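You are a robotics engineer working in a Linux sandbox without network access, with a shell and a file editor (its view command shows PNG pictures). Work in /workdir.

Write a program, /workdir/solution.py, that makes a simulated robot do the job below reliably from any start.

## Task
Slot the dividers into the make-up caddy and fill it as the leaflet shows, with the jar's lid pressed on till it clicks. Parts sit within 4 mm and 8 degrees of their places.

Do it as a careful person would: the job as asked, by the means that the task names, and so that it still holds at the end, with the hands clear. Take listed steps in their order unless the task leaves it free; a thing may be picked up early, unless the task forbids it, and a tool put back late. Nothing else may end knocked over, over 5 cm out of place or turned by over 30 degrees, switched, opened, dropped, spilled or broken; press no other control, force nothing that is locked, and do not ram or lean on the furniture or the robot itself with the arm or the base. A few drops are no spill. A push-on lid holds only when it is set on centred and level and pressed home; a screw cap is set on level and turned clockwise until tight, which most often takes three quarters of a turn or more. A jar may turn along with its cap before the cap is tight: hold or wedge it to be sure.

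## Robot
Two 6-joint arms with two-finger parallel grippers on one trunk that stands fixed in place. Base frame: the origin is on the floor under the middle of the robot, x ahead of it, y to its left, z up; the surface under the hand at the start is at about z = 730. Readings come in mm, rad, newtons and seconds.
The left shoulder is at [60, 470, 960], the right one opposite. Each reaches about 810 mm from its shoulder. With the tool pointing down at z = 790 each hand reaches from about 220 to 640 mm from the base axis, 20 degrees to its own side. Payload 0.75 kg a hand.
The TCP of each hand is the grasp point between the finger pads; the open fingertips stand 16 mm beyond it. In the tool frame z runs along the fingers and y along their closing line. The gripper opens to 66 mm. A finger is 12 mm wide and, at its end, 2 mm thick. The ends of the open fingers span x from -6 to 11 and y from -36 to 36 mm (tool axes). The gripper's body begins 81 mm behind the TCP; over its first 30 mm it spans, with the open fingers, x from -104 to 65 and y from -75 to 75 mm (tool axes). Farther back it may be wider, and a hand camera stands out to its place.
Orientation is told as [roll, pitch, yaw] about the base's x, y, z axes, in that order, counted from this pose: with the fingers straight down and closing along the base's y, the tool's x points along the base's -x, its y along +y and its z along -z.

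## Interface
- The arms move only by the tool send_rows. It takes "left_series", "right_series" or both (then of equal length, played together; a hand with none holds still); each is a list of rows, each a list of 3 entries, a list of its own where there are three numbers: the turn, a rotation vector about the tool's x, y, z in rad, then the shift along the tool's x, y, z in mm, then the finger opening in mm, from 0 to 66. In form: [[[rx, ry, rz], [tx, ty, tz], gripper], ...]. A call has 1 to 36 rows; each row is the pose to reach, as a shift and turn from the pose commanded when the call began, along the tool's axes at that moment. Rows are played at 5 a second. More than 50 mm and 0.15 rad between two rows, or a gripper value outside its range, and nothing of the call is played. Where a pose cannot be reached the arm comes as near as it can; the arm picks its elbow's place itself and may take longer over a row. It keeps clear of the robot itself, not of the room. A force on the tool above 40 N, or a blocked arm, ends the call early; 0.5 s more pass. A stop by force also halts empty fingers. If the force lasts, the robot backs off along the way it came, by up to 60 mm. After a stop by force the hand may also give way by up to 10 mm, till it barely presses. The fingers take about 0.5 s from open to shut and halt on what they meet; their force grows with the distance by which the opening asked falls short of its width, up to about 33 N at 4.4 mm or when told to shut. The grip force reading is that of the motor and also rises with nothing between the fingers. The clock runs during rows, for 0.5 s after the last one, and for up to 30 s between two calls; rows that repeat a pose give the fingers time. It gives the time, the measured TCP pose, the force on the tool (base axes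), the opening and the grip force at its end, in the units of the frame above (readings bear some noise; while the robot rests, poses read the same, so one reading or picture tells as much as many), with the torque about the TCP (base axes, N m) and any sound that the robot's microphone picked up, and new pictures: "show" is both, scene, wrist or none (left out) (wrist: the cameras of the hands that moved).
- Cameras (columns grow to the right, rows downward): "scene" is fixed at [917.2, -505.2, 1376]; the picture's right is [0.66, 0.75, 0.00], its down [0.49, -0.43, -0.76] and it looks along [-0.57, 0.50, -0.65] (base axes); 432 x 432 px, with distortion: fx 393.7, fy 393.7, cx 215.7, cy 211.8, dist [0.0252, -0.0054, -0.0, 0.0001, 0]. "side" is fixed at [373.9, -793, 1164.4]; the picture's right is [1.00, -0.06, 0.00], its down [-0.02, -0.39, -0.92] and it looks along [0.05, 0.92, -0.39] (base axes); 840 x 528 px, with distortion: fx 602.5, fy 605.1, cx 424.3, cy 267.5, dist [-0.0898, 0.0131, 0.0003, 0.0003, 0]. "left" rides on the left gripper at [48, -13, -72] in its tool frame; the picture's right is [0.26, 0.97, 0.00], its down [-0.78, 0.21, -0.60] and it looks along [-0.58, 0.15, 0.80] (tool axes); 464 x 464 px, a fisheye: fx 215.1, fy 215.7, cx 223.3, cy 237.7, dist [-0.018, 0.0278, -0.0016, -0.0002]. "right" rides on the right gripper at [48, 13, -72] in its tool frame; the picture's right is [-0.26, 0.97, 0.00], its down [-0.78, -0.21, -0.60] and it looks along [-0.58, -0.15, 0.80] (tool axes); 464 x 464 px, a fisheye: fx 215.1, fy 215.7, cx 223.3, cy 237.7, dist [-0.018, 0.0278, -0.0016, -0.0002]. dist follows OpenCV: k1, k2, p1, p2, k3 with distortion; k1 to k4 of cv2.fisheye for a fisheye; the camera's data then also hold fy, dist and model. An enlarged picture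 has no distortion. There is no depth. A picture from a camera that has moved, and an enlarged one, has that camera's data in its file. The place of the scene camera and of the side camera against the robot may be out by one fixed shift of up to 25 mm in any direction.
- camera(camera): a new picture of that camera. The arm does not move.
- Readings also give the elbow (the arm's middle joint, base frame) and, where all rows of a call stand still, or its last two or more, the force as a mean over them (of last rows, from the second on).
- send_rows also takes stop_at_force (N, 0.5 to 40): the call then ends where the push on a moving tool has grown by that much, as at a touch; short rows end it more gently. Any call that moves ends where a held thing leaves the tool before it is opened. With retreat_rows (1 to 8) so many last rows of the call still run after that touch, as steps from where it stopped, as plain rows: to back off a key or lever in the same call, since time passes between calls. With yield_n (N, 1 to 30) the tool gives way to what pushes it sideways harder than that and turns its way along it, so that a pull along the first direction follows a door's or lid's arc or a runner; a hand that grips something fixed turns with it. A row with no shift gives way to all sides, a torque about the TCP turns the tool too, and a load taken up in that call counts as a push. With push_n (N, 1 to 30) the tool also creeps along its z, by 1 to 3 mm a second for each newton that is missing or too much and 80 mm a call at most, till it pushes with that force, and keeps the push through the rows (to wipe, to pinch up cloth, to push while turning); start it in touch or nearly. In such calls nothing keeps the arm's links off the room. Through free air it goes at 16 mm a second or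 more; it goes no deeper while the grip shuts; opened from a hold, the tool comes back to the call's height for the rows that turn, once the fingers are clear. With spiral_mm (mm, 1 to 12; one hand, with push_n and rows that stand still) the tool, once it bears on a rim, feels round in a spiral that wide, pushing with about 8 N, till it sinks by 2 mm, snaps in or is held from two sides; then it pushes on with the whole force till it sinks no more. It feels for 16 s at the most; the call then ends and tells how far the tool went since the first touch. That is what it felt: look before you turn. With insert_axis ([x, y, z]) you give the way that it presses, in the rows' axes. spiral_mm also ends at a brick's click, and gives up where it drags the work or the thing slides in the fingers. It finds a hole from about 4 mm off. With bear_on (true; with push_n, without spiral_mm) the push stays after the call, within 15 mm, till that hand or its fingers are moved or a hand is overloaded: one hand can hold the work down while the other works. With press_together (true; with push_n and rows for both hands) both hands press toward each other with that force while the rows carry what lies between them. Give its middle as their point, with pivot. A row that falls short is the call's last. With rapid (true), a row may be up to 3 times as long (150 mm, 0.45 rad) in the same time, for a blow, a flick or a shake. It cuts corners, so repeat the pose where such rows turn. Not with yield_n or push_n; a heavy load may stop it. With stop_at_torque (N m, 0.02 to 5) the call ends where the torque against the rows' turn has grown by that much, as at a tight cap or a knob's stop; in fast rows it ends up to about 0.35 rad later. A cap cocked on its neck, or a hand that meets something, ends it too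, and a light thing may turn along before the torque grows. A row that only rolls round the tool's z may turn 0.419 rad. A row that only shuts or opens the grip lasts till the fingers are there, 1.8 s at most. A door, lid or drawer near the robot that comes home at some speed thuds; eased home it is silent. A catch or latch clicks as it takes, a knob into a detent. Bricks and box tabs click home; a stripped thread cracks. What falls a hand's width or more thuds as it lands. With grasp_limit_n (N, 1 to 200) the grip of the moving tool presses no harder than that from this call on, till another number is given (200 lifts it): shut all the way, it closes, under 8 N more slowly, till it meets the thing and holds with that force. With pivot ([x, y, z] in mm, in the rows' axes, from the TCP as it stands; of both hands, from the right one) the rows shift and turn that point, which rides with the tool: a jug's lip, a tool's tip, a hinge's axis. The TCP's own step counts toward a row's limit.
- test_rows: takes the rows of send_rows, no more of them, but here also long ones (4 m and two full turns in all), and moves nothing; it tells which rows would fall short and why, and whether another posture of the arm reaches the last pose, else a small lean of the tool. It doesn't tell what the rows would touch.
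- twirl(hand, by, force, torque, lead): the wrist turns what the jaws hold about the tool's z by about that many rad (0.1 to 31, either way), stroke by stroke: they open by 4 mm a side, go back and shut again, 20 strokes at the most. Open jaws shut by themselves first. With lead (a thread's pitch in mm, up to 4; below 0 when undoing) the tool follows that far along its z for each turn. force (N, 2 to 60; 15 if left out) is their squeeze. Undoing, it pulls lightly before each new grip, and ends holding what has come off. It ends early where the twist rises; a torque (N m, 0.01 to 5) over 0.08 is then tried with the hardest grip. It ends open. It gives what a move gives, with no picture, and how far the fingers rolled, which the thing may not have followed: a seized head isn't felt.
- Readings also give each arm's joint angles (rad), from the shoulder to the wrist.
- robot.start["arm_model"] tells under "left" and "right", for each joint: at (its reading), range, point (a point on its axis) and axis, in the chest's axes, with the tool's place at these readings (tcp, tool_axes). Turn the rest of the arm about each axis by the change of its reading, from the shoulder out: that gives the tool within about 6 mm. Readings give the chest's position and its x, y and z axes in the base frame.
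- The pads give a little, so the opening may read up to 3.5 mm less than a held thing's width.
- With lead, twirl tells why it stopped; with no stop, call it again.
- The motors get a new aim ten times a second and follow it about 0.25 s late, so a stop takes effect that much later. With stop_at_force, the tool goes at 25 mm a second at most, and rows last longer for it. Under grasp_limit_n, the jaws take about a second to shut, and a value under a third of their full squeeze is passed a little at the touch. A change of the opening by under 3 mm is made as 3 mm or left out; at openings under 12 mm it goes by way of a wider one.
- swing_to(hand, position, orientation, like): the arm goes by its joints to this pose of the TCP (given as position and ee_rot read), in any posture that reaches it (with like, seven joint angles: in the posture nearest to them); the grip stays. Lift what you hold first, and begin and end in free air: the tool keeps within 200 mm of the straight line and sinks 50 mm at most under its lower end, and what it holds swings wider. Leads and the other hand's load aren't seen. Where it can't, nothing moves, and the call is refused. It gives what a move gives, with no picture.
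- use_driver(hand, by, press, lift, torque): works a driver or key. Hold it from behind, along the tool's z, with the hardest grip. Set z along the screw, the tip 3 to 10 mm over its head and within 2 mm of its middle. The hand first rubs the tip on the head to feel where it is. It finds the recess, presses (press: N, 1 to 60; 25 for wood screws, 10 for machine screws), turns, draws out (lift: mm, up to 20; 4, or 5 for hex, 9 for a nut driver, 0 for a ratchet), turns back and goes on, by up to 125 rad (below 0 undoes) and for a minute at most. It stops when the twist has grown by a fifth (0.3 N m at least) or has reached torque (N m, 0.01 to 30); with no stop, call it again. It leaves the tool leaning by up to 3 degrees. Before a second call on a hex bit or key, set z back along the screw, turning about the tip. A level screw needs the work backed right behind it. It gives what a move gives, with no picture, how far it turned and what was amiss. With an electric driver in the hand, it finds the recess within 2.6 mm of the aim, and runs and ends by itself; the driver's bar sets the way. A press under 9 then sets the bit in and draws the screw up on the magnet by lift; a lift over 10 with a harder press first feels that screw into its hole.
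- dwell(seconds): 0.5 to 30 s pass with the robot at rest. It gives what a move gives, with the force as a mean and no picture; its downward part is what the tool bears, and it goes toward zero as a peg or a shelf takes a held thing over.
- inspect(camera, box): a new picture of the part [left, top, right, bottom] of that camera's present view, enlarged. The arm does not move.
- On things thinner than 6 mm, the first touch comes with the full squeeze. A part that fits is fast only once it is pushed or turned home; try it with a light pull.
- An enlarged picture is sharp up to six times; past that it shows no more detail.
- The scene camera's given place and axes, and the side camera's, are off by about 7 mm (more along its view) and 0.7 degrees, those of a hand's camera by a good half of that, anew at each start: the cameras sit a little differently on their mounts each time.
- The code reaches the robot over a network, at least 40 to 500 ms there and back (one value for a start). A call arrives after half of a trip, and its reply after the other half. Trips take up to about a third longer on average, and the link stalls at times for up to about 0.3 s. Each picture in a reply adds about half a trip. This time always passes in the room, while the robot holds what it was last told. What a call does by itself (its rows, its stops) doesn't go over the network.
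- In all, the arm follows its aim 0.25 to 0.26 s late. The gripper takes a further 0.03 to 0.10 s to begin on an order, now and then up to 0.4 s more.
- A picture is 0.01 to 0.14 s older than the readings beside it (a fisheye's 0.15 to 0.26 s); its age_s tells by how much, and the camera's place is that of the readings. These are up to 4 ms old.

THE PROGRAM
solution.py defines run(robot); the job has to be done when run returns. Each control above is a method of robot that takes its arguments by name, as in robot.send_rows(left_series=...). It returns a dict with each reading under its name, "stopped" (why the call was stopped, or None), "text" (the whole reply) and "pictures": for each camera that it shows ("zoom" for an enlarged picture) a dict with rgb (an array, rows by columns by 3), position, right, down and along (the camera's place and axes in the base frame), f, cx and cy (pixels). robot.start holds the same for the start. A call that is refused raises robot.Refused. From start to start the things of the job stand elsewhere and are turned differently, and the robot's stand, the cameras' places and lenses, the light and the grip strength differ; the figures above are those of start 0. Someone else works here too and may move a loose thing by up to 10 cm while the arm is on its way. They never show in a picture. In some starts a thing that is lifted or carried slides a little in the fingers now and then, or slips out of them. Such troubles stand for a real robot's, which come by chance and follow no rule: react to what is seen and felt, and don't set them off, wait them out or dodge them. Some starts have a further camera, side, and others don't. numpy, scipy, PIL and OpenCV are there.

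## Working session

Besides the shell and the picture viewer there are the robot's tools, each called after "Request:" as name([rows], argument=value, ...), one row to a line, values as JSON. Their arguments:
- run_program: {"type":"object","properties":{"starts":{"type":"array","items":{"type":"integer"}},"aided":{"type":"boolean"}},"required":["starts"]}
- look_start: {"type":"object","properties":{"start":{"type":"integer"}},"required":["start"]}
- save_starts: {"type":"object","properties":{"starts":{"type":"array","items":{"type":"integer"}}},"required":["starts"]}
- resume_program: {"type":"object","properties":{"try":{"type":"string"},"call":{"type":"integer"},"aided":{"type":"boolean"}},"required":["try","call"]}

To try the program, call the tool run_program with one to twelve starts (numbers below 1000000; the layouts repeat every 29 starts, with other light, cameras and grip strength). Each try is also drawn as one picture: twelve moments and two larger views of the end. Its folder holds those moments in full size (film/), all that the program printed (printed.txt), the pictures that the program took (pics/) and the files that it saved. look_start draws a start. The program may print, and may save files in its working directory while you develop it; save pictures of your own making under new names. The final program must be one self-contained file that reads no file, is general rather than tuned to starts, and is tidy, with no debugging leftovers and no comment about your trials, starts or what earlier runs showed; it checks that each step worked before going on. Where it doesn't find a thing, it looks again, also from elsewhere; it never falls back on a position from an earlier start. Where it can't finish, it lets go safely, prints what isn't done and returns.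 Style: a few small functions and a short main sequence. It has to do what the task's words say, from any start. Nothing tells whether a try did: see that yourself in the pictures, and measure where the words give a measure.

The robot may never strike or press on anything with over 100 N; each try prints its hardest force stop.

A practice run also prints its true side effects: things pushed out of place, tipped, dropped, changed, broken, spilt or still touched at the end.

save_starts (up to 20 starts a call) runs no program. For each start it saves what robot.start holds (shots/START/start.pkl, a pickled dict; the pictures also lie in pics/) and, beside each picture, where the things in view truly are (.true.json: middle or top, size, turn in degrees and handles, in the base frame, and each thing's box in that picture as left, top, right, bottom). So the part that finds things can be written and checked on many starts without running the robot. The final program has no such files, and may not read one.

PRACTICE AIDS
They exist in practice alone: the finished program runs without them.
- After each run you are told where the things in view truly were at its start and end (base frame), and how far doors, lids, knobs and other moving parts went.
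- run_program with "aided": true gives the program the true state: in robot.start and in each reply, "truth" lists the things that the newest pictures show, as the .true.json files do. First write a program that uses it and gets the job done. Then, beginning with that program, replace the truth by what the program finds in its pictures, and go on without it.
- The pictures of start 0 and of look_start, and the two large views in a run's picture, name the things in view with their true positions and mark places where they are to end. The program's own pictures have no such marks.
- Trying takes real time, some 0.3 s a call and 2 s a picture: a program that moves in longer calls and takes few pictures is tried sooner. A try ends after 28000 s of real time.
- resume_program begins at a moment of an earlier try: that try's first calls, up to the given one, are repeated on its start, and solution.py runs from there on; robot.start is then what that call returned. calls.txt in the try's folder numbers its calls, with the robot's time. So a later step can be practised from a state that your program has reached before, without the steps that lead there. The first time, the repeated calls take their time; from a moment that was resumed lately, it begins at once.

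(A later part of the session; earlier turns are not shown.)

```bash
cd /workdir && cat src/e_arm.py src/f_plan.py
```

```text
# ---------------------------------------------------------------- the arms

UPPER_ARM, FOREARM, HAND = (59.55, 0, 300), 300, 199.7
LOWEST, HIGHEST = np.array([-2.6, -1.5, 0.6, -1.9, 0.08, -2.8]), np.array([2.6, 1.215, 2.75, 1.9, 2.05, 2.8])
FRICTION = np.array([2.8, 9, 10, 4.5, 5.3, 3]) / 1e3
DRAG, GIVE = np.array([[0, 21, 0, 0, 0, 0], [0, 4.3, 3.4, 9.5, 8.7, 0]]) / 1e6
FIRST_DOUBT = block_diag(spread((25, 25, 4), (0.5, 0.5, 3)), np.eye(6) * (2 * DEG) ** 2, spread(1.5, 0.4))
RUN_UP = 0.004
FAST, BRISK, SLOW = 42, 14, 6


class Trouble(Exception):
    """A step did not go as planned."""


def forward(joints):
    """The tool's pose as seen from the shoulder."""
    waist, shoulder, elbow, twist, wrist, roll = np.moveaxis(joints, -1, 0)
    return (turn(z=waist) @ turn(y=shoulder) @ shift(*UPPER_ARM) @ turn(y=elbow) @ turn(z=twist)
            @ shift(z=FOREARM) @ turn(y=wrist) @ turn(z=roll) @ shift(z=HAND))


def backward(tool):
    """The joint angles for a tool pose; where that is out of reach, the arm stays a little bent."""
    x, y, z = np.moveaxis(apply(tool, -HAND * UP), -1, 0)
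    upper, kink = norm(UPPER_ARM), np.arctan2(UPPER_ARM[0], UPPER_ARM[2])
    bend = np.arccos(np.clip((x * x + y * y + z * z - upper ** 2 - FOREARM ** 2) / (2 * upper * FOREARM), -1, 0.94))
    slope = np.arctan2(np.hypot(x, y), z) - np.arctan2(FOREARM * np.sin(bend), upper + FOREARM * np.cos(bend))
    rest = turn(y=-slope - bend) @ turn(z=-np.arctan2(y, x)) @ tool
    return vector(np.arctan2(y, x), slope - kink, bend + kink, np.arctan2(rest[..., 1, 2], rest[..., 0, 2]),
                  np.arccos(rest[..., 2, 2].clip(-1, 1)), np.arctan2(rest[..., 2, 1], -rest[..., 2, 0]))


def lead(joints, trend, push=0):
    """How far the commands must lead the joints, against friction and weight, and to push down with a force."""
    heights = forward(joints + 1e-4 * np.eye(7, 6))[:, 2, 3]
    levers = (heights[:6] - heights[6]) / 1e-4
    return GIVE * (5.7 - push) * levers + trend * (FRICTION + DRAG * np.abs(levers))


def between(start, end, step=15):
    """Poses along the straight way from one pose to another."""
    change = offset(start, end)
    count = int(max(norm(change[:3]), 100 * norm(change[3:])) / step) + 1
    return nudged(start, np.outer(np.arange(1, count + 1) / count, change))


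class Arm:
    """One arm in the board's frame, with what the pictures have taught about its errors."""

    def __init__(self, robot, name, base):
        self.robot, self.name, self.side = robot, name, 1 if name == "left" else -1
        self.base, self.shoulder = base, shift(60, 470 * self.side, 960)
        self.errors, self.doubt = np.zeros(18), FIRST_DOUBT
        self.load, self.grip, self.hold, self.opening, self.exit = None, None, pose(), 66, UP
        self.read(robot.start)
        self.aim, self.trend = self.joints, np.zeros(6)
        self.command = self.joints + lead(self.joints, 0) * 0.75
        self.mount = inverse(self.shoulder @ forward(self.joints)) @ camera_pose(robot.start["pictures"][name])
        self.mount[:3, 3] = 48, -13 * self.side, -73.6

    @property
    def outward(self):
        return self.base[:3, 1] * self.side

    def read(self, reply):
        rot = Rotation.from_euler("xyz", reply[self.name + "_ee_rot"]).as_matrix() * (-1, 1, -1)
        self.joints = backward(inverse(self.shoulder) @ pose(rot, reply[self.name + "_position"]))
        self.width, self.force = reply[self.name + "_opening"], reply[self.name + "_force"]
        if self.load and self.load.name == "jar lid" and ("snap" in reply["text"] or "click" in reply["text"]):
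            self.load.clicked = True

    def ends(self, errors):
        """The true pose of the shoulder, and the true tool as seen from the nominal one."""
        return nudged(self.base @ self.shoulder, errors[..., :6]), nudged(pose(), errors[..., 12:])

    def tool(self, joints=None, change=0):
        errors = self.errors + change
        shoulder, tip = self.ends(errors)
        return shoulder @ forward((self.joints if joints is None else joints) + errors[..., 6:12]) @ tip

    def solve(self, tool):
        shoulder, tip = self.ends(self.errors)
        return backward(inverse(shoulder) @ tool @ inverse(tip)) - self.errors[6:12]

    def sensitivity(self, joints):
        """The camera's pose, and how that changes with the arm's errors."""
        cameras = self.tool(joints, 1e-5 * np.eye(19, 18)) @ self.mount
        return cameras[-1], np.array([offset(cameras[-1], camera) for camera in cameras[:-1]]).T / 1e-5

    def view(self, picture, joints):
        camera, slopes = self.sensitivity(joints)
        jaws = Thing("jaws", fingers(self.width) + palm(self.width, self.side)[:2], inverse(self.mount))
        load = [self.load.moved(jaws.pose @ self.hold)] if self.load else []
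        return View(picture, camera, slopes @ self.doubt @ slopes.T, [jaws] + load)

    def learn(self, view, cov, joints):
        """Updates the arm's errors from a camera pose that was fitted to a picture."""
        camera, slopes = self.sensitivity(joints)
        gain = self.doubt @ slopes.T @ inverse(view.cov)
        self.errors = self.errors + gain @ offset(camera, view.pose)
        self.doubt = self.doubt - gain @ (view.cov - cov) @ gain.T

    def forget(self, travel):
        """Lets the doubt grow with the joints' travel."""
        drift = block_diag(spread(0.3, 0.01), np.eye(6) * (0.03 * DEG) ** 2, spread(0.5, 0.12))
        self.doubt = self.doubt + drift * min(0.1 + 2 * travel, 1)

    def find_mount(self, pictures):
        """Finds the camera's place on the gripper from pictures of the open fingers."""
        tips, steps = Thing("fingers", fingers(66), DOWN), []
        rest = Thing("knuckles and backdrop", palm(66, self.side)[:2] + [Drum(900, 50, 900, 60, WHITE)], DOWN)
        tips.cov = spread(1e-3, 1e-3)
        for picture in pictures:
            view = View(picture, DOWN @ self.mount, spread(3, 0.25))
            fit([view], [tips], [rest], (8, 4, 2, 1.2))
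            steps.append(offset(self.mount, DOWN @ view.pose))
        self.mount = nudged(self.mount, np.median(steps, 0))

    def send(self, commands):
        steps = [offset(pose(), step) for step in inverse(forward(self.command)) @ forward(commands)]
        rows = [[step[3:].tolist(), step[:3].tolist(), float(self.opening)] for step in steps]
        try:
            reply = self.robot.send_rows(**{self.name + "_series": rows})
        except self.robot.Refused as refusal:
            raise Trouble(refusal)
        self.command = commands[-1]
        self.read(reply)
        if reply["stopped"]:
            self.command = self.aim = self.joints
            raise Trouble(reply["stopped"])

    def follow(self, path, pace):
        """Goes through joint positions, easing in and out, at up to pace mm a row."""
        commands, costs, self.trend = [self.command], [0], np.zeros(6)
        self.forget(norm(path[-1] - self.aim))
        for joints in path:
            change = offset(forward(self.aim), forward(joints))
            self.trend = (self.trend * (self.trend * (joints - self.aim) > 0) + (joints - self.aim) / RUN_UP).clip(-1, 1)
            commands += [at + lead(at, self.trend) for at in (self.aim, joints)]
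            costs += [30 * norm(commands[-2] - commands[-3]), max(norm(change[:3]), 330 * norm(change[3:])) / pace]
            self.aim = joints
        clock = np.cumsum(np.array(costs) + 1e-6)
        ticks = clock[-1] * (1 - np.cos(np.linspace(0, np.pi, int(clock[-1] * np.pi / 2) + 3)[1:])) / 2
        rows = vector(*[np.interp(ticks, clock, angles) for angles in np.transpose(commands)])
        for first in range(0, len(rows), 36):
            self.send(rows[first:first + 36])

    def line(self, target, pace):
        self.follow(self.solve(between(self.tool(self.aim), target)), pace)

    def settle(self, gain=1.0):
        """Notes how far the free arm has come to rest off its aim, so that the next move makes up for it."""
        self.command = self.command + gain * (self.joints - self.aim)

    def approach(self, target, out, play):
        """Comes to a pose against a direction, and again till the readings are within play of it."""
        goal, probe = self.solve(target), self.hold[:3, 3] if self.load else np.zeros(3)
        for attempt in range(4):
            *way, before = self.solve(between(self.tool(self.aim), shift(*8 * out) @ target))
            self.follow([*way, before - RUN_UP * np.sign(goal - before), goal], BRISK)
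            self.settle(1 / (1.3 + attempt / 2))
            miss = apply(self.tool(), probe) - apply(target, probe)
            if norm(miss - 0.6 * out * (miss @ out)) < play:
                return

    def push(self, force):
        self.send(np.linspace(self.command, self.aim + lead(self.aim, self.trend, force), 4)[1:])

    def set_jaws(self, opening):
        self.opening = opening
        self.send(np.array([self.command] * 3))

    def grips(self, excess=3):
        return -4.5 < self.width - self.grip.width < excess and self.width > 2

    def snap(self):
        """A picture, taken once the arm has come to rest."""
        time.sleep(0.3)
        return self.robot.camera(camera=self.name)["pictures"][self.name]

    def zoom(self, points):
        """An enlarged picture of some points."""
        view = self.view(self.robot.start["pictures"][self.name], self.joints)
        pixels = view.project(points)
        half = np.clip(np.ptp(pixels, axis=0).max() / 2 + 20, 40, 130)
        middle = ((pixels.min(0) + pixels.max(0)) / 2).clip(half + 20, len(view.rgb) - half - 20)
        frame = np.r_[middle - half, middle + half].astype(int).tolist()
        return self.robot.inspect(camera=self.name, box=frame)["pictures"]["zoom"]

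    def over(self, point):
        """The joint angles that hold the tool straight down at a point, or as near to it as the arm reaches."""
        x, y, _ = point - apply(self.base, self.shoulder[:3, 3])
        return self.solve(shift(*point) @ turn(z=(np.arctan2(y, x) + np.pi / 2) / 2) @ DOWN)

    def body(self):
        return Thing("hand", fingers(self.width) + palm(self.width, self.side), self.tool())


# ---------------------------------------------------------------- planning

HARD = 9
PADS = np.array([3, 0, 10])
LEANS = np.arange(-138, 139, 6) * DEG
SWIVELS = np.arange(-18, 19, 6) * DEG
PROFILE = Thing("hand", [plate(solid.corners[:, ::2], (-9, 9), BLACK) for solid in fingers(0)[1:] + palm(0, 1)[1:]])
Grip = namedtuple("Grip", "x z width opening")

GRIPS = {
    "short divider": [Grip(x, 22, 5, 20) for x in (-16, 16, -44, 44)],
    "handle divider": [Grip(x, z, 6, 24) for x, z in ((0, 87), (-38, 82), (38, 82))],
    "cotton pad jar": [Grip(0, z, 54, 66) for z in (44, 14)],
    "toner bottle": [Grip(0, 106, 26, 42), Grip(0, 72, 54, 66), Grip(0, 35, 54, 66)],
    "brush stand": [Grip(0, z, 56, 66) for z in (45, 14)] + [Grip(-3, 47, 56, 66)],
    "jar lid": [Grip(0, 22, 18, 34), Grip(0, 9, 56, 66)],
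    "closed jar": [Grip(0, 74.5, 18, 34), Grip(0, 30, 54, 66)],
    "blusher brush": [Grip(0, z, 12, 40) for z in (68, 90, 58, 46, 20)],
    "cold cream jar": [Grip(0, z, 55, 66) for z in (46, 14)],
    "cologne bottle": [Grip(0, 70, 26, 40), Grip(0, 35, 52, 66), Grip(0, 16, 52, 66)],
    "lipstick holder": [Grip(0, z, 58, 66) for z in (44, 14)],
    "gold lipstick": [Grip(0, z, 20, 30) for z in (53, 59, 35, 16)],
}


@cache
def hand_feelers(width, opening, side):
    """Points on the open hand, and on its fingers when shut to a width."""
    return np.vstack([Thing("hand", [solid]).feelers for solid in fingers(width) + fingers(opening) + palm(opening, side)])


@cache
def grasps(name):
    """All grips and leans in which the hand fits round a part, with the tool's pose on the part."""
    found = []
    for grip in GRIPS[name]:
        tools = shift(grip.x, 0, grip.z) @ turn(y=np.pi - LEANS) @ shift(*-PADS)
        gaps = clearance(apply(tools, hand_feelers(grip.width + 4, grip.opening, 1)), [Thing(name, SHAPES[name])])
        found += [(grip, lean, tool) for lean, tool, gap in zip(LEANS, tools, gaps) if gap > 0.5]
    grips, leans, tools = zip(*found)
    return grips, np.array(leans), np.array(tools)


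def swivelled(tools, angle):
    """Tool poses, turned about the vertical through the pads."""
    return nudged(tools @ shift(*PADS), vector(0, 0, 0, 0, 0, angle)) @ shift(*-PADS)


def crowding(gap):
    return np.where(gap > -0.7, 3 / np.maximum(gap, 0.5) + 12 * (0.5 - gap).clip(0), np.inf)


def strain(arm, tools):
    """How near tool poses are to full stretch and to the joints' limits; inf beyond them."""
    joints = arm.solve(tools)
    room = np.minimum(joints - LOWEST, HIGHEST - joints).min(-1)
    _, _, elbow, twist, wrist, roll = np.moveaxis(joints, -1, 0)
    costs = 0.15 / (np.abs(room) + 0.06) + 0.1 * (twist ** 2 + roll ** 2) + 0.6 / elbow ** 4 + 0.06 / wrist ** 2
    return np.where(room > 0, costs, np.inf)


def effort(arm, tools, grip, out, obstacles):
    """How awkward it is to come to tool poses against a direction; inf where it cannot be done."""
    ways = shift(*np.outer(out, (0, 30, 90)))[:, None] @ tools
    costs = strain(arm, ways).max(0)
    costs[(tools[:, :3, 2] @ out > -0.15) | (np.abs(tools[:, :3, 1] @ out) > 0.55)] = np.inf
    sound = costs < np.inf
    if sound.any() and obstacles:
        points = apply(ways[:2, sound], hand_feelers(grip.width, grip.opening, arm.side))
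        costs[sound] += crowding(clearance(points, obstacles).min(0))
    return costs


def passing(giver, takers):
    """How awkward it is for two hands, in these poses on a part, to hold it at once. They must shut the same way."""
    takers, points = inverse(giver) @ takers, np.unique(PROFILE.feelers * (1, 0, 1), axis=0)
    costs = 3 + 4 * crowding(clearance(apply(takers, points), [PROFILE]) - 7) + 5 * (-0.5 - takers[..., 2, 2]).clip(0)
    return np.where(np.abs(takers[..., 1, 1]) > 0.98, costs, np.inf)


@cache
def handovers(name):
    tools = grasps(name)[2]
    return np.array([passing(tool, turn(z=[0, np.pi])[:, None] @ tools).min(0) for tool in tools])


def free_spots(part, obstacles):
    """Poses on the mat where a part can be stood for a while."""
    poses = shift(*np.mgrid[-320:321:20, -120:121:20].reshape(2, -1))
    standing = [thing for thing in obstacles if thing.name not in ("table", "board")]
    room = clearance(apply(poses, np.outer((8, 25, 60), UP)), standing, 70.0) - part.high[0]
    room -= norm(poses[:, :2, 3] - (0, -100), axis=1) / 10
    spots = []
    while len(spots) < 4 and room.max() > 0 and part.name in STABLE:
        spots.append(poses[room.argmax()])
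        room[norm(poses[:, :2, 3] - spots[-1][:2, 3], axis=1) < 70] = 0
    return [spot @ turn(z=angle * DEG) for spot in spots for angle in ((0, 30, 60) if "holder" in part.name else (0,))]


def meeting(arms, tools):
    """A pose in the air where both hands, in these poses on a part, get at it from their own sides."""
    poses = arms[0].base @ shift(460, 0, BOARD_TOP + 270) @ pose(Rotation.random(6000, DICE).as_matrix())
    poses = poses @ shift(*-tools[0][:3, 3])
    costs = 0
    for arm, tool in zip(arms, tools):
        pointing = (inverse(arm.base) @ poses @ tool)[:, :3, 2]
        costs += effort(arm, poses @ tool, None, arm.outward, []) + pointing @ (0, 3 * arm.side, 1)
    return poses[costs.argmin()]


class Step(namedtuple("Step", "part base seat stops play force", defaults=((0,), 3, 3))):
    """A part's seat on a base; the heights above it of the rim and of further checks; the play; the push home."""

    def goal(self, height=0):
        return shift(z=height) @ self.base.pose @ self.seat


class Route:
    """The easiest way for a step's part: straight to its seat, or changing grip on the mat or in the air."""

    def __init__(self, arms, step, obstacles):
        self.arms, self.step, self.part, self.obstacles = arms, step, step.part, obstacles
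        self.grips, leans, self.tools = grasps(self.part.name)
        self.spins, self.spots = spins(self.part.name), None
        unhandy = ((leans - 25 * DEG) / (45 * DEG)) ** 2 + [
            0.2 * GRIPS[self.part.name].index(grip) + (grip.x / 25) ** 2 for grip in self.grips]
        unhandy += DICE.uniform(0, self.part.setbacks, len(leans))
        self.to_go = {arm: self.efforts(arm, step.goal()).min(1) + unhandy for arm in arms}

    def efforts(self, arm, at, out=UP, extra=(), swivel=0):
        """The effort of holding the part at a pose, by grasp and spin."""
        costs = []
        for grip in dict.fromkeys(self.grips):
            tools = swivelled(at @ self.spins @ self.tools[[one is grip for one in self.grips], None], swivel)
            costs.append(effort(arm, tools.reshape(-1, 4, 4), grip, out, [*self.obstacles, *extra]))
        return np.concatenate(costs).reshape(-1, len(self.spins))

    def add_detours(self):
        poses = free_spots(self.part, self.obstacles)
        tables = [{arm: self.efforts(arm, at).min(1) for arm in self.arms} for at in poses]
        for arm, other in [self.arms, self.arms[::-1]] * 3:
            onward = [3 + min((table[taker] + self.to_go[taker]).min() for taker in self.arms) for table in tables]
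            by_air = (handovers(self.part.name) + self.to_go[other]).min(1)
            self.to_go[arm] = np.min([self.to_go[arm], by_air] + [table[arm] + rest for table, rest in zip(tables, onward)], 0)
        self.spots = list(zip(poses, onward))

    def choose(self, offers):
        """The cheapest offer. Detours are weighed only if the straight way is hard."""
        best = min(offers(), key=lambda offer: offer[0])
        if self.spots is None and best[0] > 6:
            self.add_detours()
            return self.choose(offers)
        return best

    def grasp(self, giver=None):
        """The cost, arm, grip, tool pose on the part and way out for taking it, from a giver if there is one.

        Beside a lying part the fingertips may just touch the ground, and a slim one may be taken askew.
        """
        at, lying = self.part.pose, tilt(self.part.pose) > 1 and not giver
        swivels = SWIVELS if lying and self.part.high[0] < 15 else [0]

        def offers():
            for arm, swivel in itertools.product([arm for arm in self.arms if arm is not giver], swivels):
                out, extra = (arm.outward, [giver.body()]) if giver else (UP, [])
                costs = self.efforts(arm, shift(z=3 * lying) @ at, out, extra, swivel) + self.to_go[arm][:, None]
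                costs += passing(inverse(giver.hold), self.spins @ self.tools[:, None]) if giver else 0
                index, spin = np.unravel_index(costs.argmin(), costs.shape)
                tool = swivelled(at @ self.spins[spin] @ self.tools[index], swivel)
                yield costs.min() + 30 * swivel ** 2, arm, self.grips[index], inverse(at) @ tool, out
        return self.choose(offers)

    def next_stop(self, arm, other, toll):
        """The cost, kind and pose of the next stop for the part in an arm's hand. A detour costs a toll."""
        held = inverse(arm.hold)

        def offers():
            for at, onward in [(self.step.goal(), 0)] + [(at, rest + toll) for at, rest in self.spots or ()]:
                costs = effort(arm, at @ self.spins @ held, arm.grip, UP, self.obstacles)
                yield costs.min() + onward, "spot" if onward else "goal", at @ self.spins[costs.argmin()]
            if self.spots is not None:
                takers = turn(z=np.arctan2(-held[0, 1], held[1, 1]) + [0, np.pi])[:, None] @ self.tools
                costs = passing(held, takers) + self.to_go[other]
                yield costs.min() + toll, "air", meeting((arm, other), (held, takers.reshape(-1, 4, 4)[costs.argmin()]))
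        return self.choose(offers)


def rehearse(things, steps):
    """Twins of things, standing as they will after some steps."""
    scene = {thing: thing.moved(thing.pose) for thing in things}
    for step in steps:
        scene[step.part].pose = scene[step.base].pose @ step.seat
    return scene


def difficulty(arms, things, steps):
    """The cost of the last of some steps, once the others are done."""
    scene, last = rehearse(things, steps[:-1]), steps[-1]
    return Route(arms, last._replace(part=scene.pop(last.part), base=scene[last.base]), [*scene.values()]).grasp()[0]


def clearing(arms, things, board, steps):
    """Steps that first stand aside the parts that would be hard to get at, or in the way, when their turn comes."""
    asides = []
    for count, step in enumerate(steps, 1):
        cost = difficulty(arms, things, asides + steps[:count])
        near = sorted((later.part for later in steps[count:]), key=lambda part: norm(part.centre() - step.part.centre()))
        for part in [step.part, *near[:2], step.part]:
            if cost < HARD or any(aside.part is part for aside in asides):
                continue
            for spot in free_spots(part, [*rehearse(things, asides).values()])[:1]:
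                trial = asides + [Step(part, board, spot)]
                first, then = difficulty(arms, things, trial), difficulty(arms, things, trial + steps[:count])
                if first < np.inf and first + then <= cost:
                    asides, cost = trial, then
    return asides
```

```bash
cd /workdir && cat src/g_bench.py
```

```text
# ---------------------------------------------------------------- the work bench

LOOKOUTS = np.array([(300, -50, 270), (330, 130, 240), (120, 120, 240), (100, -50, 240)])
WIDE = (14, 8, 4, 2, 1.2)
RACKED = [("short divider", shift(-218) @ turn(z=np.pi / 2)), ("short divider", shift(-268) @ turn(z=np.pi / 2)),
          ("handle divider", shift(-318) @ turn(z=np.pi / 2)), ("blusher brush", shift(325, 115))]
LOOSE = ["toner bottle", "brush stand", "jar lid", "lipstick holder", "cotton pad jar", "cold cream jar",
         "cologne bottle"] + ["gold lipstick"] * 4


def leaflet_steps(tray, parts):
    first, second, handle, brush, toner, stand, lid, holder, jar, cream, cologne, *lipsticks = parts

    def groove(part, side):
        return Step(part, tray, shift(38 * side, 0, 6) @ turn(z=np.pi / 2), (26, 20, 10), 0.7, 12)

    def cell(part, column, row):
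        return Step(part, tray, shift(76 * column, 35.5 * row, 6), (36, 28, 8), 1.2)

    return [groove(first, 1), groove(second, -1),
            Step(handle, tray, shift(z=6), (36, 30, 20, 12), 0.7, 12),
            cell(toner, 0, 1), cell(jar, 1, 1), cell(stand, -1, 1),
            Step(lid, jar, shift(z=52.5), (6,), 0.7, 45), Step(brush, stand, shift(z=14), (42, 36, 18), 0.8),
            cell(holder, -1, -1), cell(cream, 1, -1), cell(cologne, 0, -1)] + [
        Step(lipstick, holder, shift(x, y, 26), (26, 20, 10), 0.6, 6) for lipstick, (x, y) in zip(lipsticks, WELLS)]


def misfit(part, goal):
    """How far a part is from a pose: the largest shift of its lower corners, at the best of its spins."""
    corners = part.moved(pose()).corners().clip(max=(999, 999, 50))
    if len(spins(part.name)) > 4:
        corners = corners * UP
    return norm(apply(part.pose, corners) - apply(goal @ spins(part.name), corners), axis=2).max(1).min()


def leeway(thing):
    """How far a resting thing may lie from where it was last seen."""
    if tilt(thing.pose) > 4 * DEG:
        return spread((1.5, 1.5, 0.5), 1.5)
    size = {"board": 0.01, "socket": 0.01, "tray": 0.6}.get(thing.name, 1.5)
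    return spread((size, size, 0.01), (0.01, 0.01, size / 2))


class Bench:
    """Both arms and all that stands on the table, in the board's frame."""

    def __init__(self, robot):
        self.pictures = robot.start["pictures"]
        base = inverse(find_board(self.pictures.values()))
        self.arms = [Arm(robot, name, base) for name in ("left", "right")]
        self.scenery = [Thing(name, SHAPES[name]) for name in ("trunk", "leaflet", "table", "rack")]
        self.fixtures = [Thing(name, SHAPES[name]) for name in ("board", "tray", "socket")]
        (self.trunk, leaflet, self.table, _), (self.board, self.tray, _) = self.scenery, self.fixtures
        self.trunk.pose, self.tray.pose = base, shift(y=45)
        self.lost = [leaflet] + [Thing(name, SHAPES[name]) for name in LOOSE]
        self.parts = [Thing(name, SHAPES[name], at) for name, at in RACKED] + self.lost[1:]
        self.steps = leaflet_steps(self.tray, self.parts)
        self.task, self.seated, self.haunts, self.close_ups = self.steps[0], {}, {}, []
        self.first_shots = [(arm, self.pictures[arm.name], arm.joints) for arm in self.arms]

    def calibrate(self, shots):
        """Finds the board, the cameras' mounts, the arms' errors and the robot's trunk for the first time."""
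        self.trunk.pose = inverse(find_board([*self.pictures.values()] + [picture for _, picture, _ in shots]))
        for arm in self.arms:
            arm.base = self.trunk.pose
            arm.find_mount([picture for taker, picture, _ in shots if taker is arm])
        views = []
        for arm, picture, joints in shots:
            arm.doubt = arm.doubt + FIRST_DOUBT / 10
            views.append(self.register(arm, picture, joints, WIDE)[0])
        left, right = [arm.ends(arm.errors)[0][:2, 3] for arm in self.arms]
        self.trunk.pose = shift(*(left + right) / 2, -BOARD_TOP) @ turn(z=np.arctan2(*(right - left) * (1, -1))) @ shift(-60)
        self.trunk.cov = spread((8, 0.1, 0.1), (0.01, 0.01, 1), self.trunk.pose)
        fit(views, [self.trunk], [self.table, self.board], WIDE[1:])

    def known(self, things):
        """Those of some things that rest at a known place."""
        return [thing for thing in things if thing not in self.lost + [arm.load for arm in self.arms]]

    def obstacles(self, but=None):
        return [thing for thing in self.known(self.scenery + self.fixtures + self.parts) if thing is not but]

    def other(self, arm):
        return self.arms[arm is self.arms[0]]

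    def carrier(self):
        return next((arm for arm in self.arms if arm.load), None)

    def place(self, step):
        """Where a step's part belongs in the tray, even if the part that it sits in is a little off."""
        return self.seated[step.base].goal() @ step.seat if step.base in self.seated else step.goal()

    def undone(self):
        """The steps whose part is not in its place. A part that bears others is judged, and slid, by way of them."""
        bases = [step.base for step in self.seated.values()]
        return [step for step in self.steps if self.seated.get(step.part) is not step or step.part in self.lost
                or step.part not in bases and misfit(step.part, self.place(step)) > 3.4]

    def close_jar(self, arm):
        """Makes one part, with one step, of the jar and the lid that has clicked onto it."""
        lid, jar, seat = self.task[:3]
        arm.load, arm.hold = Thing("closed jar", SHAPES["closed jar"], jar.pose), arm.hold @ inverse(seat)
        self.task, self.haunts[arm.load] = self.seated.pop(jar)._replace(part=arm.load), [jar.pose]
        self.parts = [arm.load if part is jar else part for part in self.parts if part is not lid]
        self.steps = [self.task if step.part is jar else step for step in self.steps if step.part is not lid]

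    def register(self, arm, picture, joints, blurs=(7, 3, 1.2)):
        """Fits a picture's camera and the resting things that it shows. Returns the view and each thing's match.

        Where they fit badly, it tries again with the camera and the tray somewhat elsewhere.
        """
        other, things, options = self.other(arm), self.known(self.fixtures + self.parts), []
        cover = self.known(self.scenery) + [other.body()] + ([other.load.moved(other.tool() @ other.hold)] if other.load else [])
        for attempt in range(5):
            view, shove = arm.view(picture, joints), shift(*DICE.normal(0, 5, 2) * (attempt > 1))
            view.pose = nudged(view.pose, DICE.multivariate_normal(np.zeros(6), view.cov) * (attempt > 1))
            twins = [thing.moved(shove @ thing.pose if thing in (self.tray, *self.seated) else thing.pose, leeway(thing))
                     for thing in things]
            matches = dict(zip(things + [arm], fit([view], twins, cover, WIDE if attempt else blurs).values()))
            options.append((matches[arm].share - 0.02 * bool(attempt), view, twins, matches))
            if matches[arm].share < 0.57:
                arm.forget(1)
            elif matches[self.tray].share > 0.65 or matches[self.tray].count < 80:
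                break
        share, view, twins, matches = max(options, key=lambda option: option[0])
        if share < 0.55:
            return arm.view(picture, joints), matches
        arm.learn(view, matches[arm].cov, joints)
        view.cov = 4 * matches[arm].cov
        for thing, twin in zip(things, twins):
            if matches[thing].share > 0.45 and matches[thing].count > 20:
                thing.pose = twin.pose
        for part, step in self.seated.items():
            part.pose = step.goal() if step.play < 1 else part.pose
        return view, matches

    def tour(self):
        """Pictures from above the whole table, each time from somewhat different places."""
        shots = []
        for arm in self.arms:
            self.park(self.other(arm))
            arm.opening = 0 if arm.load else 66
            for point in LOOKOUTS * (-arm.side, 1, 1) + DICE.uniform(-25, 25, (4, 3)) * (1, 1, 0):
                self.travel(arm, arm.over(point))
                shots.append((arm, arm.snap(), arm.joints))
        self.park(arm)
        return shots

    def survey(self):
        """Checks that all things are where they were, and looks for those that are not, in up to three tours."""
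        views, self.close_ups = self.close_ups, []
        for least in (0.6, 0.5, 0.35):
            views, shots = views[-4:], self.first_shots + self.tour()
            if self.first_shots:
                self.first_shots = []
                self.calibrate(shots)
            for arm, picture, joints in shots:
                arm.forget(1)
                views.append(self.register(arm, picture, joints, (4, 2, 1.2))[0])
            for thing in self.known([self.tray] + self.parts):
                match = check(views, thing, thing.pose, self.obstacles(thing))
                if match.share < (0.3 if thing in self.seated else 0.45) and match.count > 30:
                    self.lost.append(thing)
                    self.haunts[thing] = [thing.pose]
            if self.recover(views, least):
                return

    def recover(self, views, least):
        """Looks for lost things, first where they used to be. Returns whether all are found."""
        for thing in list(self.lost):
            for at in [self.seated[thing].goal()] if thing in self.seated else self.haunts.get(thing, ()):
                if check(views, thing, at, self.obstacles()).share > least:
                    thing.pose = at
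                    self.lost.remove(thing)
                    break
        for thing in search(views, self.lost, self.obstacles()) if self.lost else ():
            self.lost.remove(thing)
            self.seated.pop(thing, None)
        return not self.lost

    def look(self, arm):
        return self.register(arm, arm.snap(), arm.joints)

    def examine(self, arm, part):
        """Finds a part's whole pose, as seen from one arm and checked from the other, also where it has slid."""
        other, carrier, (own, _) = self.other(arm), self.carrier(), self.look(arm)
        tool = (carrier or arm).tool()
        start = tool @ carrier.hold if carrier else part.pose
        second, _ = self.register(other, other.zoom(part.moved(start).corners()), other.joints)
        second.cov, own.cov = second.cov + spread(0.3, 0.03), spread(1e-3, 1e-4)
        own.riders, second.riders, best = (), (), (-1, None)
        cover = self.obstacles(part) + [arm.body(), other.body()]
        for size in np.linspace(0, 1, 20 if carrier else 1) ** 0.5:
            slide = DICE.normal(0, size, 6) * (6, 0, 8, 0, 0.3, 0)
            slid = tool @ nudged(shift(*PADS), slide) @ shift(*-PADS) @ inverse(tool) @ start
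            twin = part.moved(slid, spread((2, 1, 2), (0.7, 3, 0.7), tool))
            share = fit([copy.copy(own), copy.copy(second)], [twin], cover, (8, 4, 2, 1.2))[twin].share
            best = max(best, (share - 0.04 * bool(size), twin.pose), key=lambda option: option[0])
            if best[0] > 0.68:
                break
        if not part.passes(best[0], 0.35):
            raise Trouble(f"the {part.name} cannot be made out")
        part.pose = best[1]
        if carrier:
            carrier.hold = inverse(tool) @ part.pose

    def watch(self, arm, tool):
        """Brings the other arm's camera to where it sees best this arm's load at a tool pose. Returns its matches."""
        watcher, part = self.other(arm), arm.load.moved(tool @ arm.hold)
        x, y, _ = part.centre() - apply(watcher.base, watcher.shoulder[:3, 3])
        heading, lean = np.mgrid[-45:46:15, 30:61:15].reshape(2, -1) * DEG
        tools = (shift(*part.centre()) @ turn(z=np.arctan2(y, x) + heading) @ turn(y=-lean)
                 @ shift(z=220) @ turn(y=np.pi + 12 * DEG) @ shift(x=-30))
        watcher.opening, watcher.exit = 66, watcher.outward
        costs = strain(watcher, tools) + (35 - self.clearance(watcher, tools))
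        cover = self.obstacles() + [arm.body().moved(tool)]
        for index, eye in enumerate((tools @ watcher.mount)[:, :3, 3]):
            lines = apply(part.pose, part.feelers) - eye
            hidden = trace(cover, eye, unit(lines))[0] < norm(lines, axis=1)
            costs[index] += 4 * hidden.mean() - 1.5 * abs(unit(lines[0]) @ tool[:3, 1])
        self.travel(watcher, watcher.solve(tools[costs.argmin()]))
        return self.look(watcher)[1]

    def clearance(self, arm, tools):
        """How clear a hand and its load are of everything else at some tool poses."""
        points = hand_feelers(arm.opening, arm.opening, arm.side)
        if arm.load:
            points = np.vstack([hand_feelers(arm.grip.width, arm.grip.opening, arm.side), apply(arm.hold, arm.load.feelers)])
        other = self.other(arm)
        return clearance(apply(tools, points), self.obstacles() + [other.body()] + [other.load] * bool(other.load), 35.0)

    def travel(self, arm, goal):
        """Goes to some joint angles, on a way that is high enough to keep clear of everything."""
        ends, options = arm.tool(np.array([arm.aim, goal])), []
        for level in range(60, 341, 40):
            stops = [arm.aim, *arm.solve(shift(z=(level - ends[:, 2, 3]).clip(0)) @ ends).clip(LOWEST, HIGHEST), goal]
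            path = np.vstack([np.linspace(a, b, int(14 * np.abs(b - a).max()) + 2)[1:] for a, b in zip(stops, stops[1:])])
            options.append((((35 - self.clearance(arm, arm.tool(path))) ** 3).sum() + 2 * level, path))
        arm.follow(min(options, key=lambda option: option[0])[1], FAST)
        arm.settle()

    def park(self, arm):
        home = arm.over(LOOKOUTS[0] * (-arm.side, 1, 1) if arm.load else apply(arm.base, (300, 450 * arm.side, 1030)))
        if norm(home - arm.aim) > 0.3:
            self.travel(arm, home)

    def standoff(self, arm, tool, out):
        """The nearest pose along a way out at which the hand and its load are well clear."""
        tools = shift(*np.outer(out, np.arange(20, 141, 10))) @ tool
        return tools[np.r_[self.clearance(arm, tools[:-1]) > 16, True].argmax()]

    def retreat(self, arm):
        arm.line(self.standoff(arm, arm.tool(), arm.exit), BRISK)
```

```bash
cd /workdir && cat src/h_skills.py src/i_main.py; cat dev/z_dev.py dev/build.sh
```

```text
# ---------------------------------------------------------------- skills

def proud(part, goal):
    """How far each corner of a part stands above where it would be at a pose."""
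    return (part.corners() - part.moved(goal).corners())[:, 2]


def past_fingers(tool, out):
    """The direction nearest to a way out in which open fingers slide past what is between them."""
    return unit(out - tool[:3, 1] * (out @ tool[:3, 1]))


def let_go(bench, arm, out):
    arm.load, arm.exit = None, past_fingers(arm.tool(), out)
    arm.set_jaws(arm.grip.opening)
    bench.retreat(arm)


def sight(bench, arm, part, least):
    """Looks at the part that is to be taken, and returns how far it is from where it was expected."""
    expected = part.pose
    if bench.carrier():
        bench.examine(arm, part)
    else:
        view, matches = bench.look(arm)
        if matches[part].count > 20 and not part.passes(matches[part].share, least):
            bench.close_ups = [view]
            raise Trouble(f"the {part.name} is not where it was")
    return misfit(part, expected)


def reach(bench, route):
    """Brings open fingers round a part. Returns the arm, and the point of the part that it is to pinch."""
    part, giver = route.part, bench.carrier()
    for _ in range(3):
        cost, arm, grip, grasp, out = route.grasp(giver)
        if cost == np.inf:
            raise Trouble(f"no hand can get at the {part.name}")
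        if not giver:
            bench.park(bench.other(arm))
        arm.grip, arm.opening, arm.exit = grip, grip.opening, past_fingers(part.pose @ grasp, out)
        bench.travel(arm, arm.solve(bench.standoff(arm, part.pose @ grasp, arm.exit)))
        if sight(bench, arm, part, 0.4) < 6:
            break
    arm.approach(shift(*-10 * arm.exit) @ bench.standoff(arm, part.pose @ grasp, arm.exit), arm.exit, 1.5)
    arm.line(part.pose @ grasp, BRISK)
    sight(bench, arm, part, 0.25)
    if norm(offset(arm.tool(), part.pose @ grasp)[:3]) > 2:
        arm.settle(0.7)
        arm.approach(part.pose @ grasp, arm.exit, 1.5)
    return arm, apply(grasp, PADS)


def squared(hold, pinch):
    """A part's pose in the hand, once the fingers have centred a point of it and turned it flat against their pads."""
    point, axis = apply(hold, pinch), hold[:3, 2]
    return shift(*point * (1, 0, 1)) @ turn(*np.cross(axis, unit(axis * (1, 0, 1)))) @ shift(*-point) @ hold


def take(bench, route):
    """Takes hold of a part where it rests, or out of the other hand."""
    part, giver, (arm, pinch) = route.part, bench.carrier(), reach(bench, route)
    hold = inverse(arm.tool()) @ part.pose
    arm.set_jaws(0)
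    if not arm.grips():
        raise Trouble(f"the fingers shut to {arm.width} mm on the {part.name}")
    arm.load, arm.exit, arm.hold = part, UP, squared(hold, pinch)
    bench.seated.pop(part, None)
    if giver:
        let_go(bench, giver, giver.outward)
        bench.park(giver)
    else:
        bench.haunts[part] = part.pose, route.step.goal()


def lower(arm, target, force, clicks=False):
    """Lowers the load to a pose, and pushes harder, up to a force, till it is there or has clicked."""
    tool = target @ inverse(arm.hold)
    arm.line(tool, SLOW)
    for push in range(3, force + 1, 3):
        if arm.force[2] > 33 or (arm.load.clicked if clicks else arm.tool()[2, 3] < tool[2, 3] + 2):
            break
        arm.push(push)


def enter(bench, arm, step):
    """Lines the load up over its seat and feeds it in. Returns whether it got past the rim."""
    rim, *stops = step.stops
    arm.approach(step.goal(rim + 3) @ inverse(arm.hold), UP, 2)
    bench.examine(arm, step.part)
    if misfit(step.part, step.goal(rim + 3)) > step.play:
        arm.approach(step.goal(rim + 3) @ inverse(arm.hold), UP, step.play)
    for height in stops:
        lower(arm, step.goal(height), 3)
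        bench.examine(arm, step.part)
        if proud(step.part, step.goal(height)).max() > 3.2 + step.play or misfit(step.part, step.goal(height)) > 12:
            return False
        arm.settle(0.5)
    return True


def press_home(bench, arm, step):
    """Takes the load down to the bottom of its seat. Returns whether it is seen, or for the lid heard, to be home."""
    clicks = step.part.name == "jar lid"
    for _ in range(2):
        lower(arm, step.goal(-1), step.force, clicks)
        arm.push(0)
        if clicks:
            return step.part.clicked
        bench.examine(arm, step.part)
        if proud(step.part, step.goal()).mean() < 1.5:
            return True
    return False


def centre(bench, arm, step):
    """Slides the seated load, and with it what it sits in, to its very place."""
    for _ in range(4):
        if "divider" in arm.load.name or misfit(arm.load, bench.place(step)) < max(1.6, step.play):
            return
        arm.settle(0.7)
        arm.line(shift(*(bench.place(step) - arm.load.pose)[:3, 3]) @ arm.tool(), SLOW)
        bench.examine(arm, arm.load)
        if step.base in bench.seated:
            step.base.pose = shift(*(arm.load.pose - step.goal())[:2, 3]) @ step.base.pose


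def put(bench, arm, step):
    """Feeds the load into its seat, and tries afresh where it catches."""
    for _ in range(6):
        if enter(bench, arm, step) and press_home(bench, arm, step):
            return
        arm.line(step.goal(step.stops[0] + 10) @ inverse(arm.hold), BRISK)
        arm.settle()
    raise Trouble(f"the {step.part.name} does not go into its place")


def leave(bench, arm, step):
    """Lets go of a seated part and checks that it has stayed."""
    let_go(bench, arm, UP)
    bench.examine(arm, step.part)
    if misfit(step.part, step.goal()) > 6:
        raise Trouble(f"the {step.part.name} has not stayed in its place")
    middle = shift(*step.part.middle)
    step.part.pose = upright(step.part.pose @ middle) @ inverse(middle)
    step.part.pose[2, 3] = step.goal()[2, 3]
    bench.seated[step.part] = step


def carry(bench, route):
    """Brings the load into its seat, by way of the mat or the other hand where need be."""
    part = route.part
    bench.retreat(bench.carrier())
    for leg in range(8):
        arm = bench.carrier()
        cost, kind, at = route.next_stop(arm, bench.other(arm), 3 * leg)
        if cost == np.inf:
            break
        bench.park(bench.other(arm))
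        if kind == "air":
            bench.travel(arm, arm.solve(at @ inverse(arm.hold)))
            bench.look(arm)
            part.pose = arm.tool() @ arm.hold
            take(bench, route)
            continue
        step = route.step if kind == "goal" else Step(part, bench.board, at)
        arm.hold = arm.hold @ inverse(at) @ step.goal()
        at_rim = step.goal(step.stops[0]) @ inverse(arm.hold)
        bench.travel(arm, arm.solve(bench.standoff(arm, at_rim, UP)))
        base = bench.watch(arm, at_rim)[step.base]
        if base.count > 50 and not part.passes(base.share, 0.3):
            raise Trouble(f"the {step.base.name} is not where it was")
        bench.examine(arm, part)
        if norm(offset(at_rim, step.goal(step.stops[0]) @ inverse(arm.hold))[:3]) > 5:
            continue
        put(bench, arm, step)
        if kind == "goal":
            return
        leave(bench, arm, step)
        take(bench, route)
        bench.retreat(bench.carrier())
    raise Trouble(f"no way was found for the {part.name}")


def move(bench, step):
    """Takes a part to its seat. One that is in its seat already is only pressed home and centred."""
    bench.task, part = step, step.part
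    if part in bench.lost or step.base in bench.lost:
        raise Trouble(f"the {part.name} or its place is not to be seen")
    route = Route(bench.arms, step, bench.obstacles(part))
    if not bench.carrier():
        take(bench, route)
    part.pose = bench.carrier().tool() @ bench.carrier().hold
    sunk = misfit(part, step.goal()) < 15 and abs((part.pose - step.goal())[2, 3]) < 3
    if sunk:
        bench.watch(bench.carrier(), bench.carrier().tool())
    if not (sunk and press_home(bench, bench.carrier(), step)):
        carry(bench, route)
    if part.clicked:
        bench.close_jar(bench.carrier())
        bench.examine(bench.carrier(), bench.task.part)
    centre(bench, bench.carrier(), bench.task)
    leave(bench, bench.carrier(), bench.task)


def complete(bench, step):
    """Does one step, and takes hold again where the part has come to rest off its place."""
    for tolerance in (2.5, 3, 3):
        move(bench, step)
        step = bench.task
        if misfit(step.part, bench.place(step)) < max(tolerance, 2 * step.play):
            return


def take_stock(bench):
    """Notes what the hands still hold, gets them clear, and looks over the table."""
    for arm in sorted((arm for arm in bench.arms if arm.grip), key=lambda arm: bool(arm.load)):
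        arm.set_jaws(arm.opening)
        if arm.load and arm.load.clicked:
            bench.close_jar(arm)
        if arm.load and not arm.grips(66):
            bench.lost.append(arm.load)
            arm.load = None
        if arm.opening == 0 and not arm.load:
            arm.set_jaws(arm.grip.opening)
        bench.retreat(arm)
    bench.survey()


# ---------------------------------------------------------------- the job

PASSES = 12


def plan(bench):
    things, steps = bench.obstacles(), bench.undone()
    in_sight = [step for step in steps if step.part in things and step.base in things]
    return clearing(bench.arms, things, bench.board, in_sight) + steps


def give_up(bench):
    """Puts back what a hand still holds, gets the hands clear, and tells what is not done."""
    with suppress(Trouble):
        take_stock(bench)
        if bench.carrier():
            part = bench.carrier().load
            move(bench, Step(part, bench.board, bench.haunts[part][0], (36, 28, 8)))
        for arm in bench.arms:
            bench.park(arm)
    print("Not done:", ", ".join(step.part.name for step in bench.undone()) or "the last check")


def run(robot):
    bench = Bench(robot)
    for _ in range(PASSES):
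        try:
            take_stock(bench)
            if not bench.undone():
                print("The caddy is complete.")
                return
            if bench.carrier():
                complete(bench, bench.task)
            for step in plan(bench):
                complete(bench, step)
        except Trouble as trouble:
            print("Setback:", trouble)
            bench.task.part.setbacks += 1
    give_up(bench)


# ================= development harness =================
import pickle, os, traceback
cv2.setNumThreads(1)
np.set_printoptions(precision=1, suppress=True, linewidth=220)
class Dev: quiet=False; costs=''; text=''; calls=0; log=None; rec=None; t=0; pics=0; truth=None; overlay=True; bench=None
def say(*a): Dev.quiet or print(f'[{Dev.calls} {Dev.t:.0f}s c{time.process_time():.0f}]',*a,file=Dev.log,flush=True)
def short(t): return t.name.replace('cotton ','').replace('cold ','').replace('lipstick holder','holder').replace('brush stand','stand').replace('jar lid','lid').split()[0][:5]
def six(o): return f'{o[:3]}{o[3:]/DEG}'
class Recorder:
    def __init__(s,robot):
        s.robot=robot; s.start=robot.start; s.Refused=robot.Refused; s.keep('start',{},robot.start)
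    def keep(s,name,kw,r):
        Dev.text=r['text']; Dev.t=r.get('time_s',Dev.t); Dev.truth=r.get('truth',Dev.truth)
        if Dev.rec:
            d=dict(r); d['pictures']={k:{**{a:b for a,b in p.items() if a!='rgb'},'png':cv2.imencode('.png',p['rgb'])[1]} for k,p in r.get('pictures',{}).items()}
            pickle.dump((name,kw,d),Dev.rec); Dev.rec.flush()
    def __getattr__(s,name):
        def call(**kw):
            r=getattr(s.robot,name)(**kw); Dev.calls+=1; s.keep(name,kw,r); return r
        return call
def wrap(owner,name,after=None,before=None):
    f=owner[name] if isinstance(owner,dict) else getattr(owner,name)
    def g(*a,**k):
        pre=before(*a,**k) if before else None
        r=f(*a,**k)
        if after: after(r,pre,*a,**k)
        return r
    owner.__setitem__(name,g) if isinstance(owner,dict) else setattr(owner,name,g)
def overlay(view,things,others,tag):
    if not Dev.overlay: return
    k=2 if view.fisheye else 1; im=cv2.resize(view.rgb,None,fx=k,fy=k,interpolation=cv2.INTER_CUBIC)
    e=Edges(view,things,others,3); p,m,w=e.match(things,0.9)
    for u,ww in zip(e.pixels,w): cv2.circle(im,tuple((((u+.5)*k-.5)*16).round().astype(int).tolist()),20,(0,255,0) if ww>0.12 else (255,0,0),-1,cv2.LINE_AA,4)
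    os.makedirs('ov',exist_ok=True); cv2.imwrite(f'ov/{Dev.calls}{tag}.jpg',im[...,::-1])
def _sent(r,pre,arm,commands):
    extra=[l for l in Dev.text.split('\n') if not l.startswith(('time_s','left_','right_','chest','left joints','right joints'))]
    say(f'   {arm.name[0]} {len(commands)}r at',arm.tool()[:3,3],'off',six(offset(arm.tool(arm.aim),arm.tool())),'F',np.array(arm.force),'w',arm.width,*extra)
wrap(Arm,'send',_sent)
def _reg(r,pre,b,arm,picture,joints,*blurs):
    v,m=r; m={t:x for t,x in m.items() if t is not arm}; cam,poses=pre; n=sum(x.count for x in m.values()); sh=sum(x.share*(x.count+1) for x in m.values())/(n+1)
    mv=lambda t:offset(poses[t],t.pose)[:3]
    say(f'  look {arm.name[0]}{"" if v.fisheye else " zoom"} {sh:.2f}/{n}',six(offset(cam,v.pose)),' '.join(f'{short(t)} {m[t].share:.2f}/{m[t].count}'+(str(mv(t)) if norm(mv(t))>1.2 else '') for t in m if m[t].count>15 and (m[t].share<.6 or norm(mv(t))>1.2)))
    if joints is arm.joints: overlay(v,list(m),b.known(b.scenery),'')
wrap(Bench,'register',_reg,lambda b,arm,p,j,*bl:(arm.tool(j)@arm.mount,{t:t.pose for t in b.fixtures+b.parts}))
def _exam(r,pre,b,arm,part):
    (own,second),m=next(((a[0],r) for a,r in Dev.fits if a[1][0].pose is part.pose)); start=pre; ms=[f'{x.share:.2f}/{x.count}' for x in m.values()]
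    say('  exam',*ms[1:],six(offset(start,part.pose)),'part at',part.pose[:3,3],'tilt',part.pose[:2,2]/DEG,'yaw %.1f'%(np.arctan2(part.pose[1,0],part.pose[0,0])/DEG))
    for v,tag in ((own,'a'),(second,'b')): overlay(v,list({part,*b.known(b.fixtures+b.parts)}),b.known(b.scenery)+[a.body() for a in b.arms],tag)
wrap(Bench,'examine',_exam,lambda b,arm,part:b.carrier().tool()@b.carrier().hold if b.carrier() else part.pose)
import collections; Dev.fits=collections.deque(maxlen=21); wrap(globals(),'fit',lambda r,pre,*a:Dev.fits.append((a,r)))
wrap(Bench,'survey',lambda r,pre,b,*a:say('SURVEY lost',[t.name for t in b.lost],' '.join(f'{short(t)}{t.pose[:3,3].round().astype(int)}'+(f't{tilt(t.pose)/DEG:.0f}' if tilt(t.pose)>.03 else '') for t in b.parts+b.scenery[1:2]+[b.tray])))
wrap(Route,'grasp',lambda r,pre,R,*a:say(f' grasp {R.part.name} cost {r[0]:.1f}',r[1].name,r[2],'lean %.0f'%np.degrees(np.arctan2(-r[3][2,0],-r[3][2,2]))))
wrap(Route,'next_stop',lambda r,pre,R,*a:say(f' next {r[1]} cost {r[0]:.1f}',r[2][:3,3]))
class Saver(pickle.Pickler):
    def persistent_id(s,o): return 'ROBOT' if isinstance(o,Recorder) else o.__name__ if isinstance(o,type) and globals().get(o.__name__) is o else None
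def _move(b,step):
    Dev.bench=b; say('MOVE',step.part.name,'to',step.base.name)
    with open(f'state{Dev.calls}.pkl','wb') as f: Saver(f).dump(b)
wrap(globals(),'move',lambda r,pre,b,step:say('DONE',b.task.part.name,'in',b.task.base.name,(inverse(b.task.goal())@b.task.part.pose)[:3,3],'tray',b.tray.pose[:2,3]),_move)
wrap(globals(),'check',lambda r,pre,v,t,at,k:say('  check',short(t),at[:3,3],f'{r.share:.2f}/{r.count}') if r.share<.65 else 0)
wrap(globals(),'enter',lambda r,pre,*a:say(' ENTER',r))
wrap(globals(),'press_home',lambda r,pre,*a:say(' HOME',r))
def _quiet(*a): Dev.quiet=True
def _planned(r,pre,*a): Dev.quiet=False; say('PLAN',*[short(s.part)+('^' if s.base.name=='board' else '') for s in r],Dev.costs); Dev.costs=''
wrap(globals(),'plan',_planned,_quiet)
def _diff(r,pre,arms,things,steps): Dev.costs+=f" {short(steps[-1].part)}{'^' if steps[-1].base.name=='board' else ''}:{r:.1f}"
wrap(globals(),'difficulty',_diff)
def _trouble(s,why): say('TROUBLE',why); Exception.__init__(s,why)
Trouble.__init__=_trouble
def load_state(path,robot):
    class Loader(pickle.Unpickler):
        def persistent_load(s,n): return robot if n=='ROBOT' else globals()[n]
    b=Loader(open(path,'rb')).load()
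    for t in b.scenery+b.fixtures+b.parts: at=t.pose; t.__dict__.clear() if False else None; t.__dict__.pop('skin',0); t.__dict__.pop('feelers',0); t.__init__(t.name,SHAPES[t.name],at)
    return b
real_run=run
def run(robot,record=True):
    Dev.log=Dev.log or open('log.txt','w'); Dev.rec=open('rec.pkl','wb') if record else None
    robot=Recorder(robot)
    if RESUME:
        def init(b,robot): b.__dict__.update(load_state(RESUME,robot).__dict__)
        Bench.__init__=init; Dev.calls=int(RESUME.split('state')[-1][:-4])
    try: real_run(robot)
    except Exception: say(traceback.format_exc()); print(traceback.format_exc()[-600:])
    print(f'calls {Dev.calls} t {Dev.t:.0f} cpu {time.process_time():.0f}')
#!/bin/bash
# build.sh            -> final file;  build.sh dev [state.pkl] [extra.py] -> with harness
cd /workdir
if [ "$1" = dev ]; then
  ( echo "import os; os.environ['OPENBLAS_NUM_THREADS']='1'"; cat src/*.py; echo "RESUME='${2:+/workdir/runs/$2}'"; cat dev/z_dev.py $3 ) > solution.py
else cat src/*.py > solution.py; fi
python -m py_compile solution.py && rm -rf __pycache__
```

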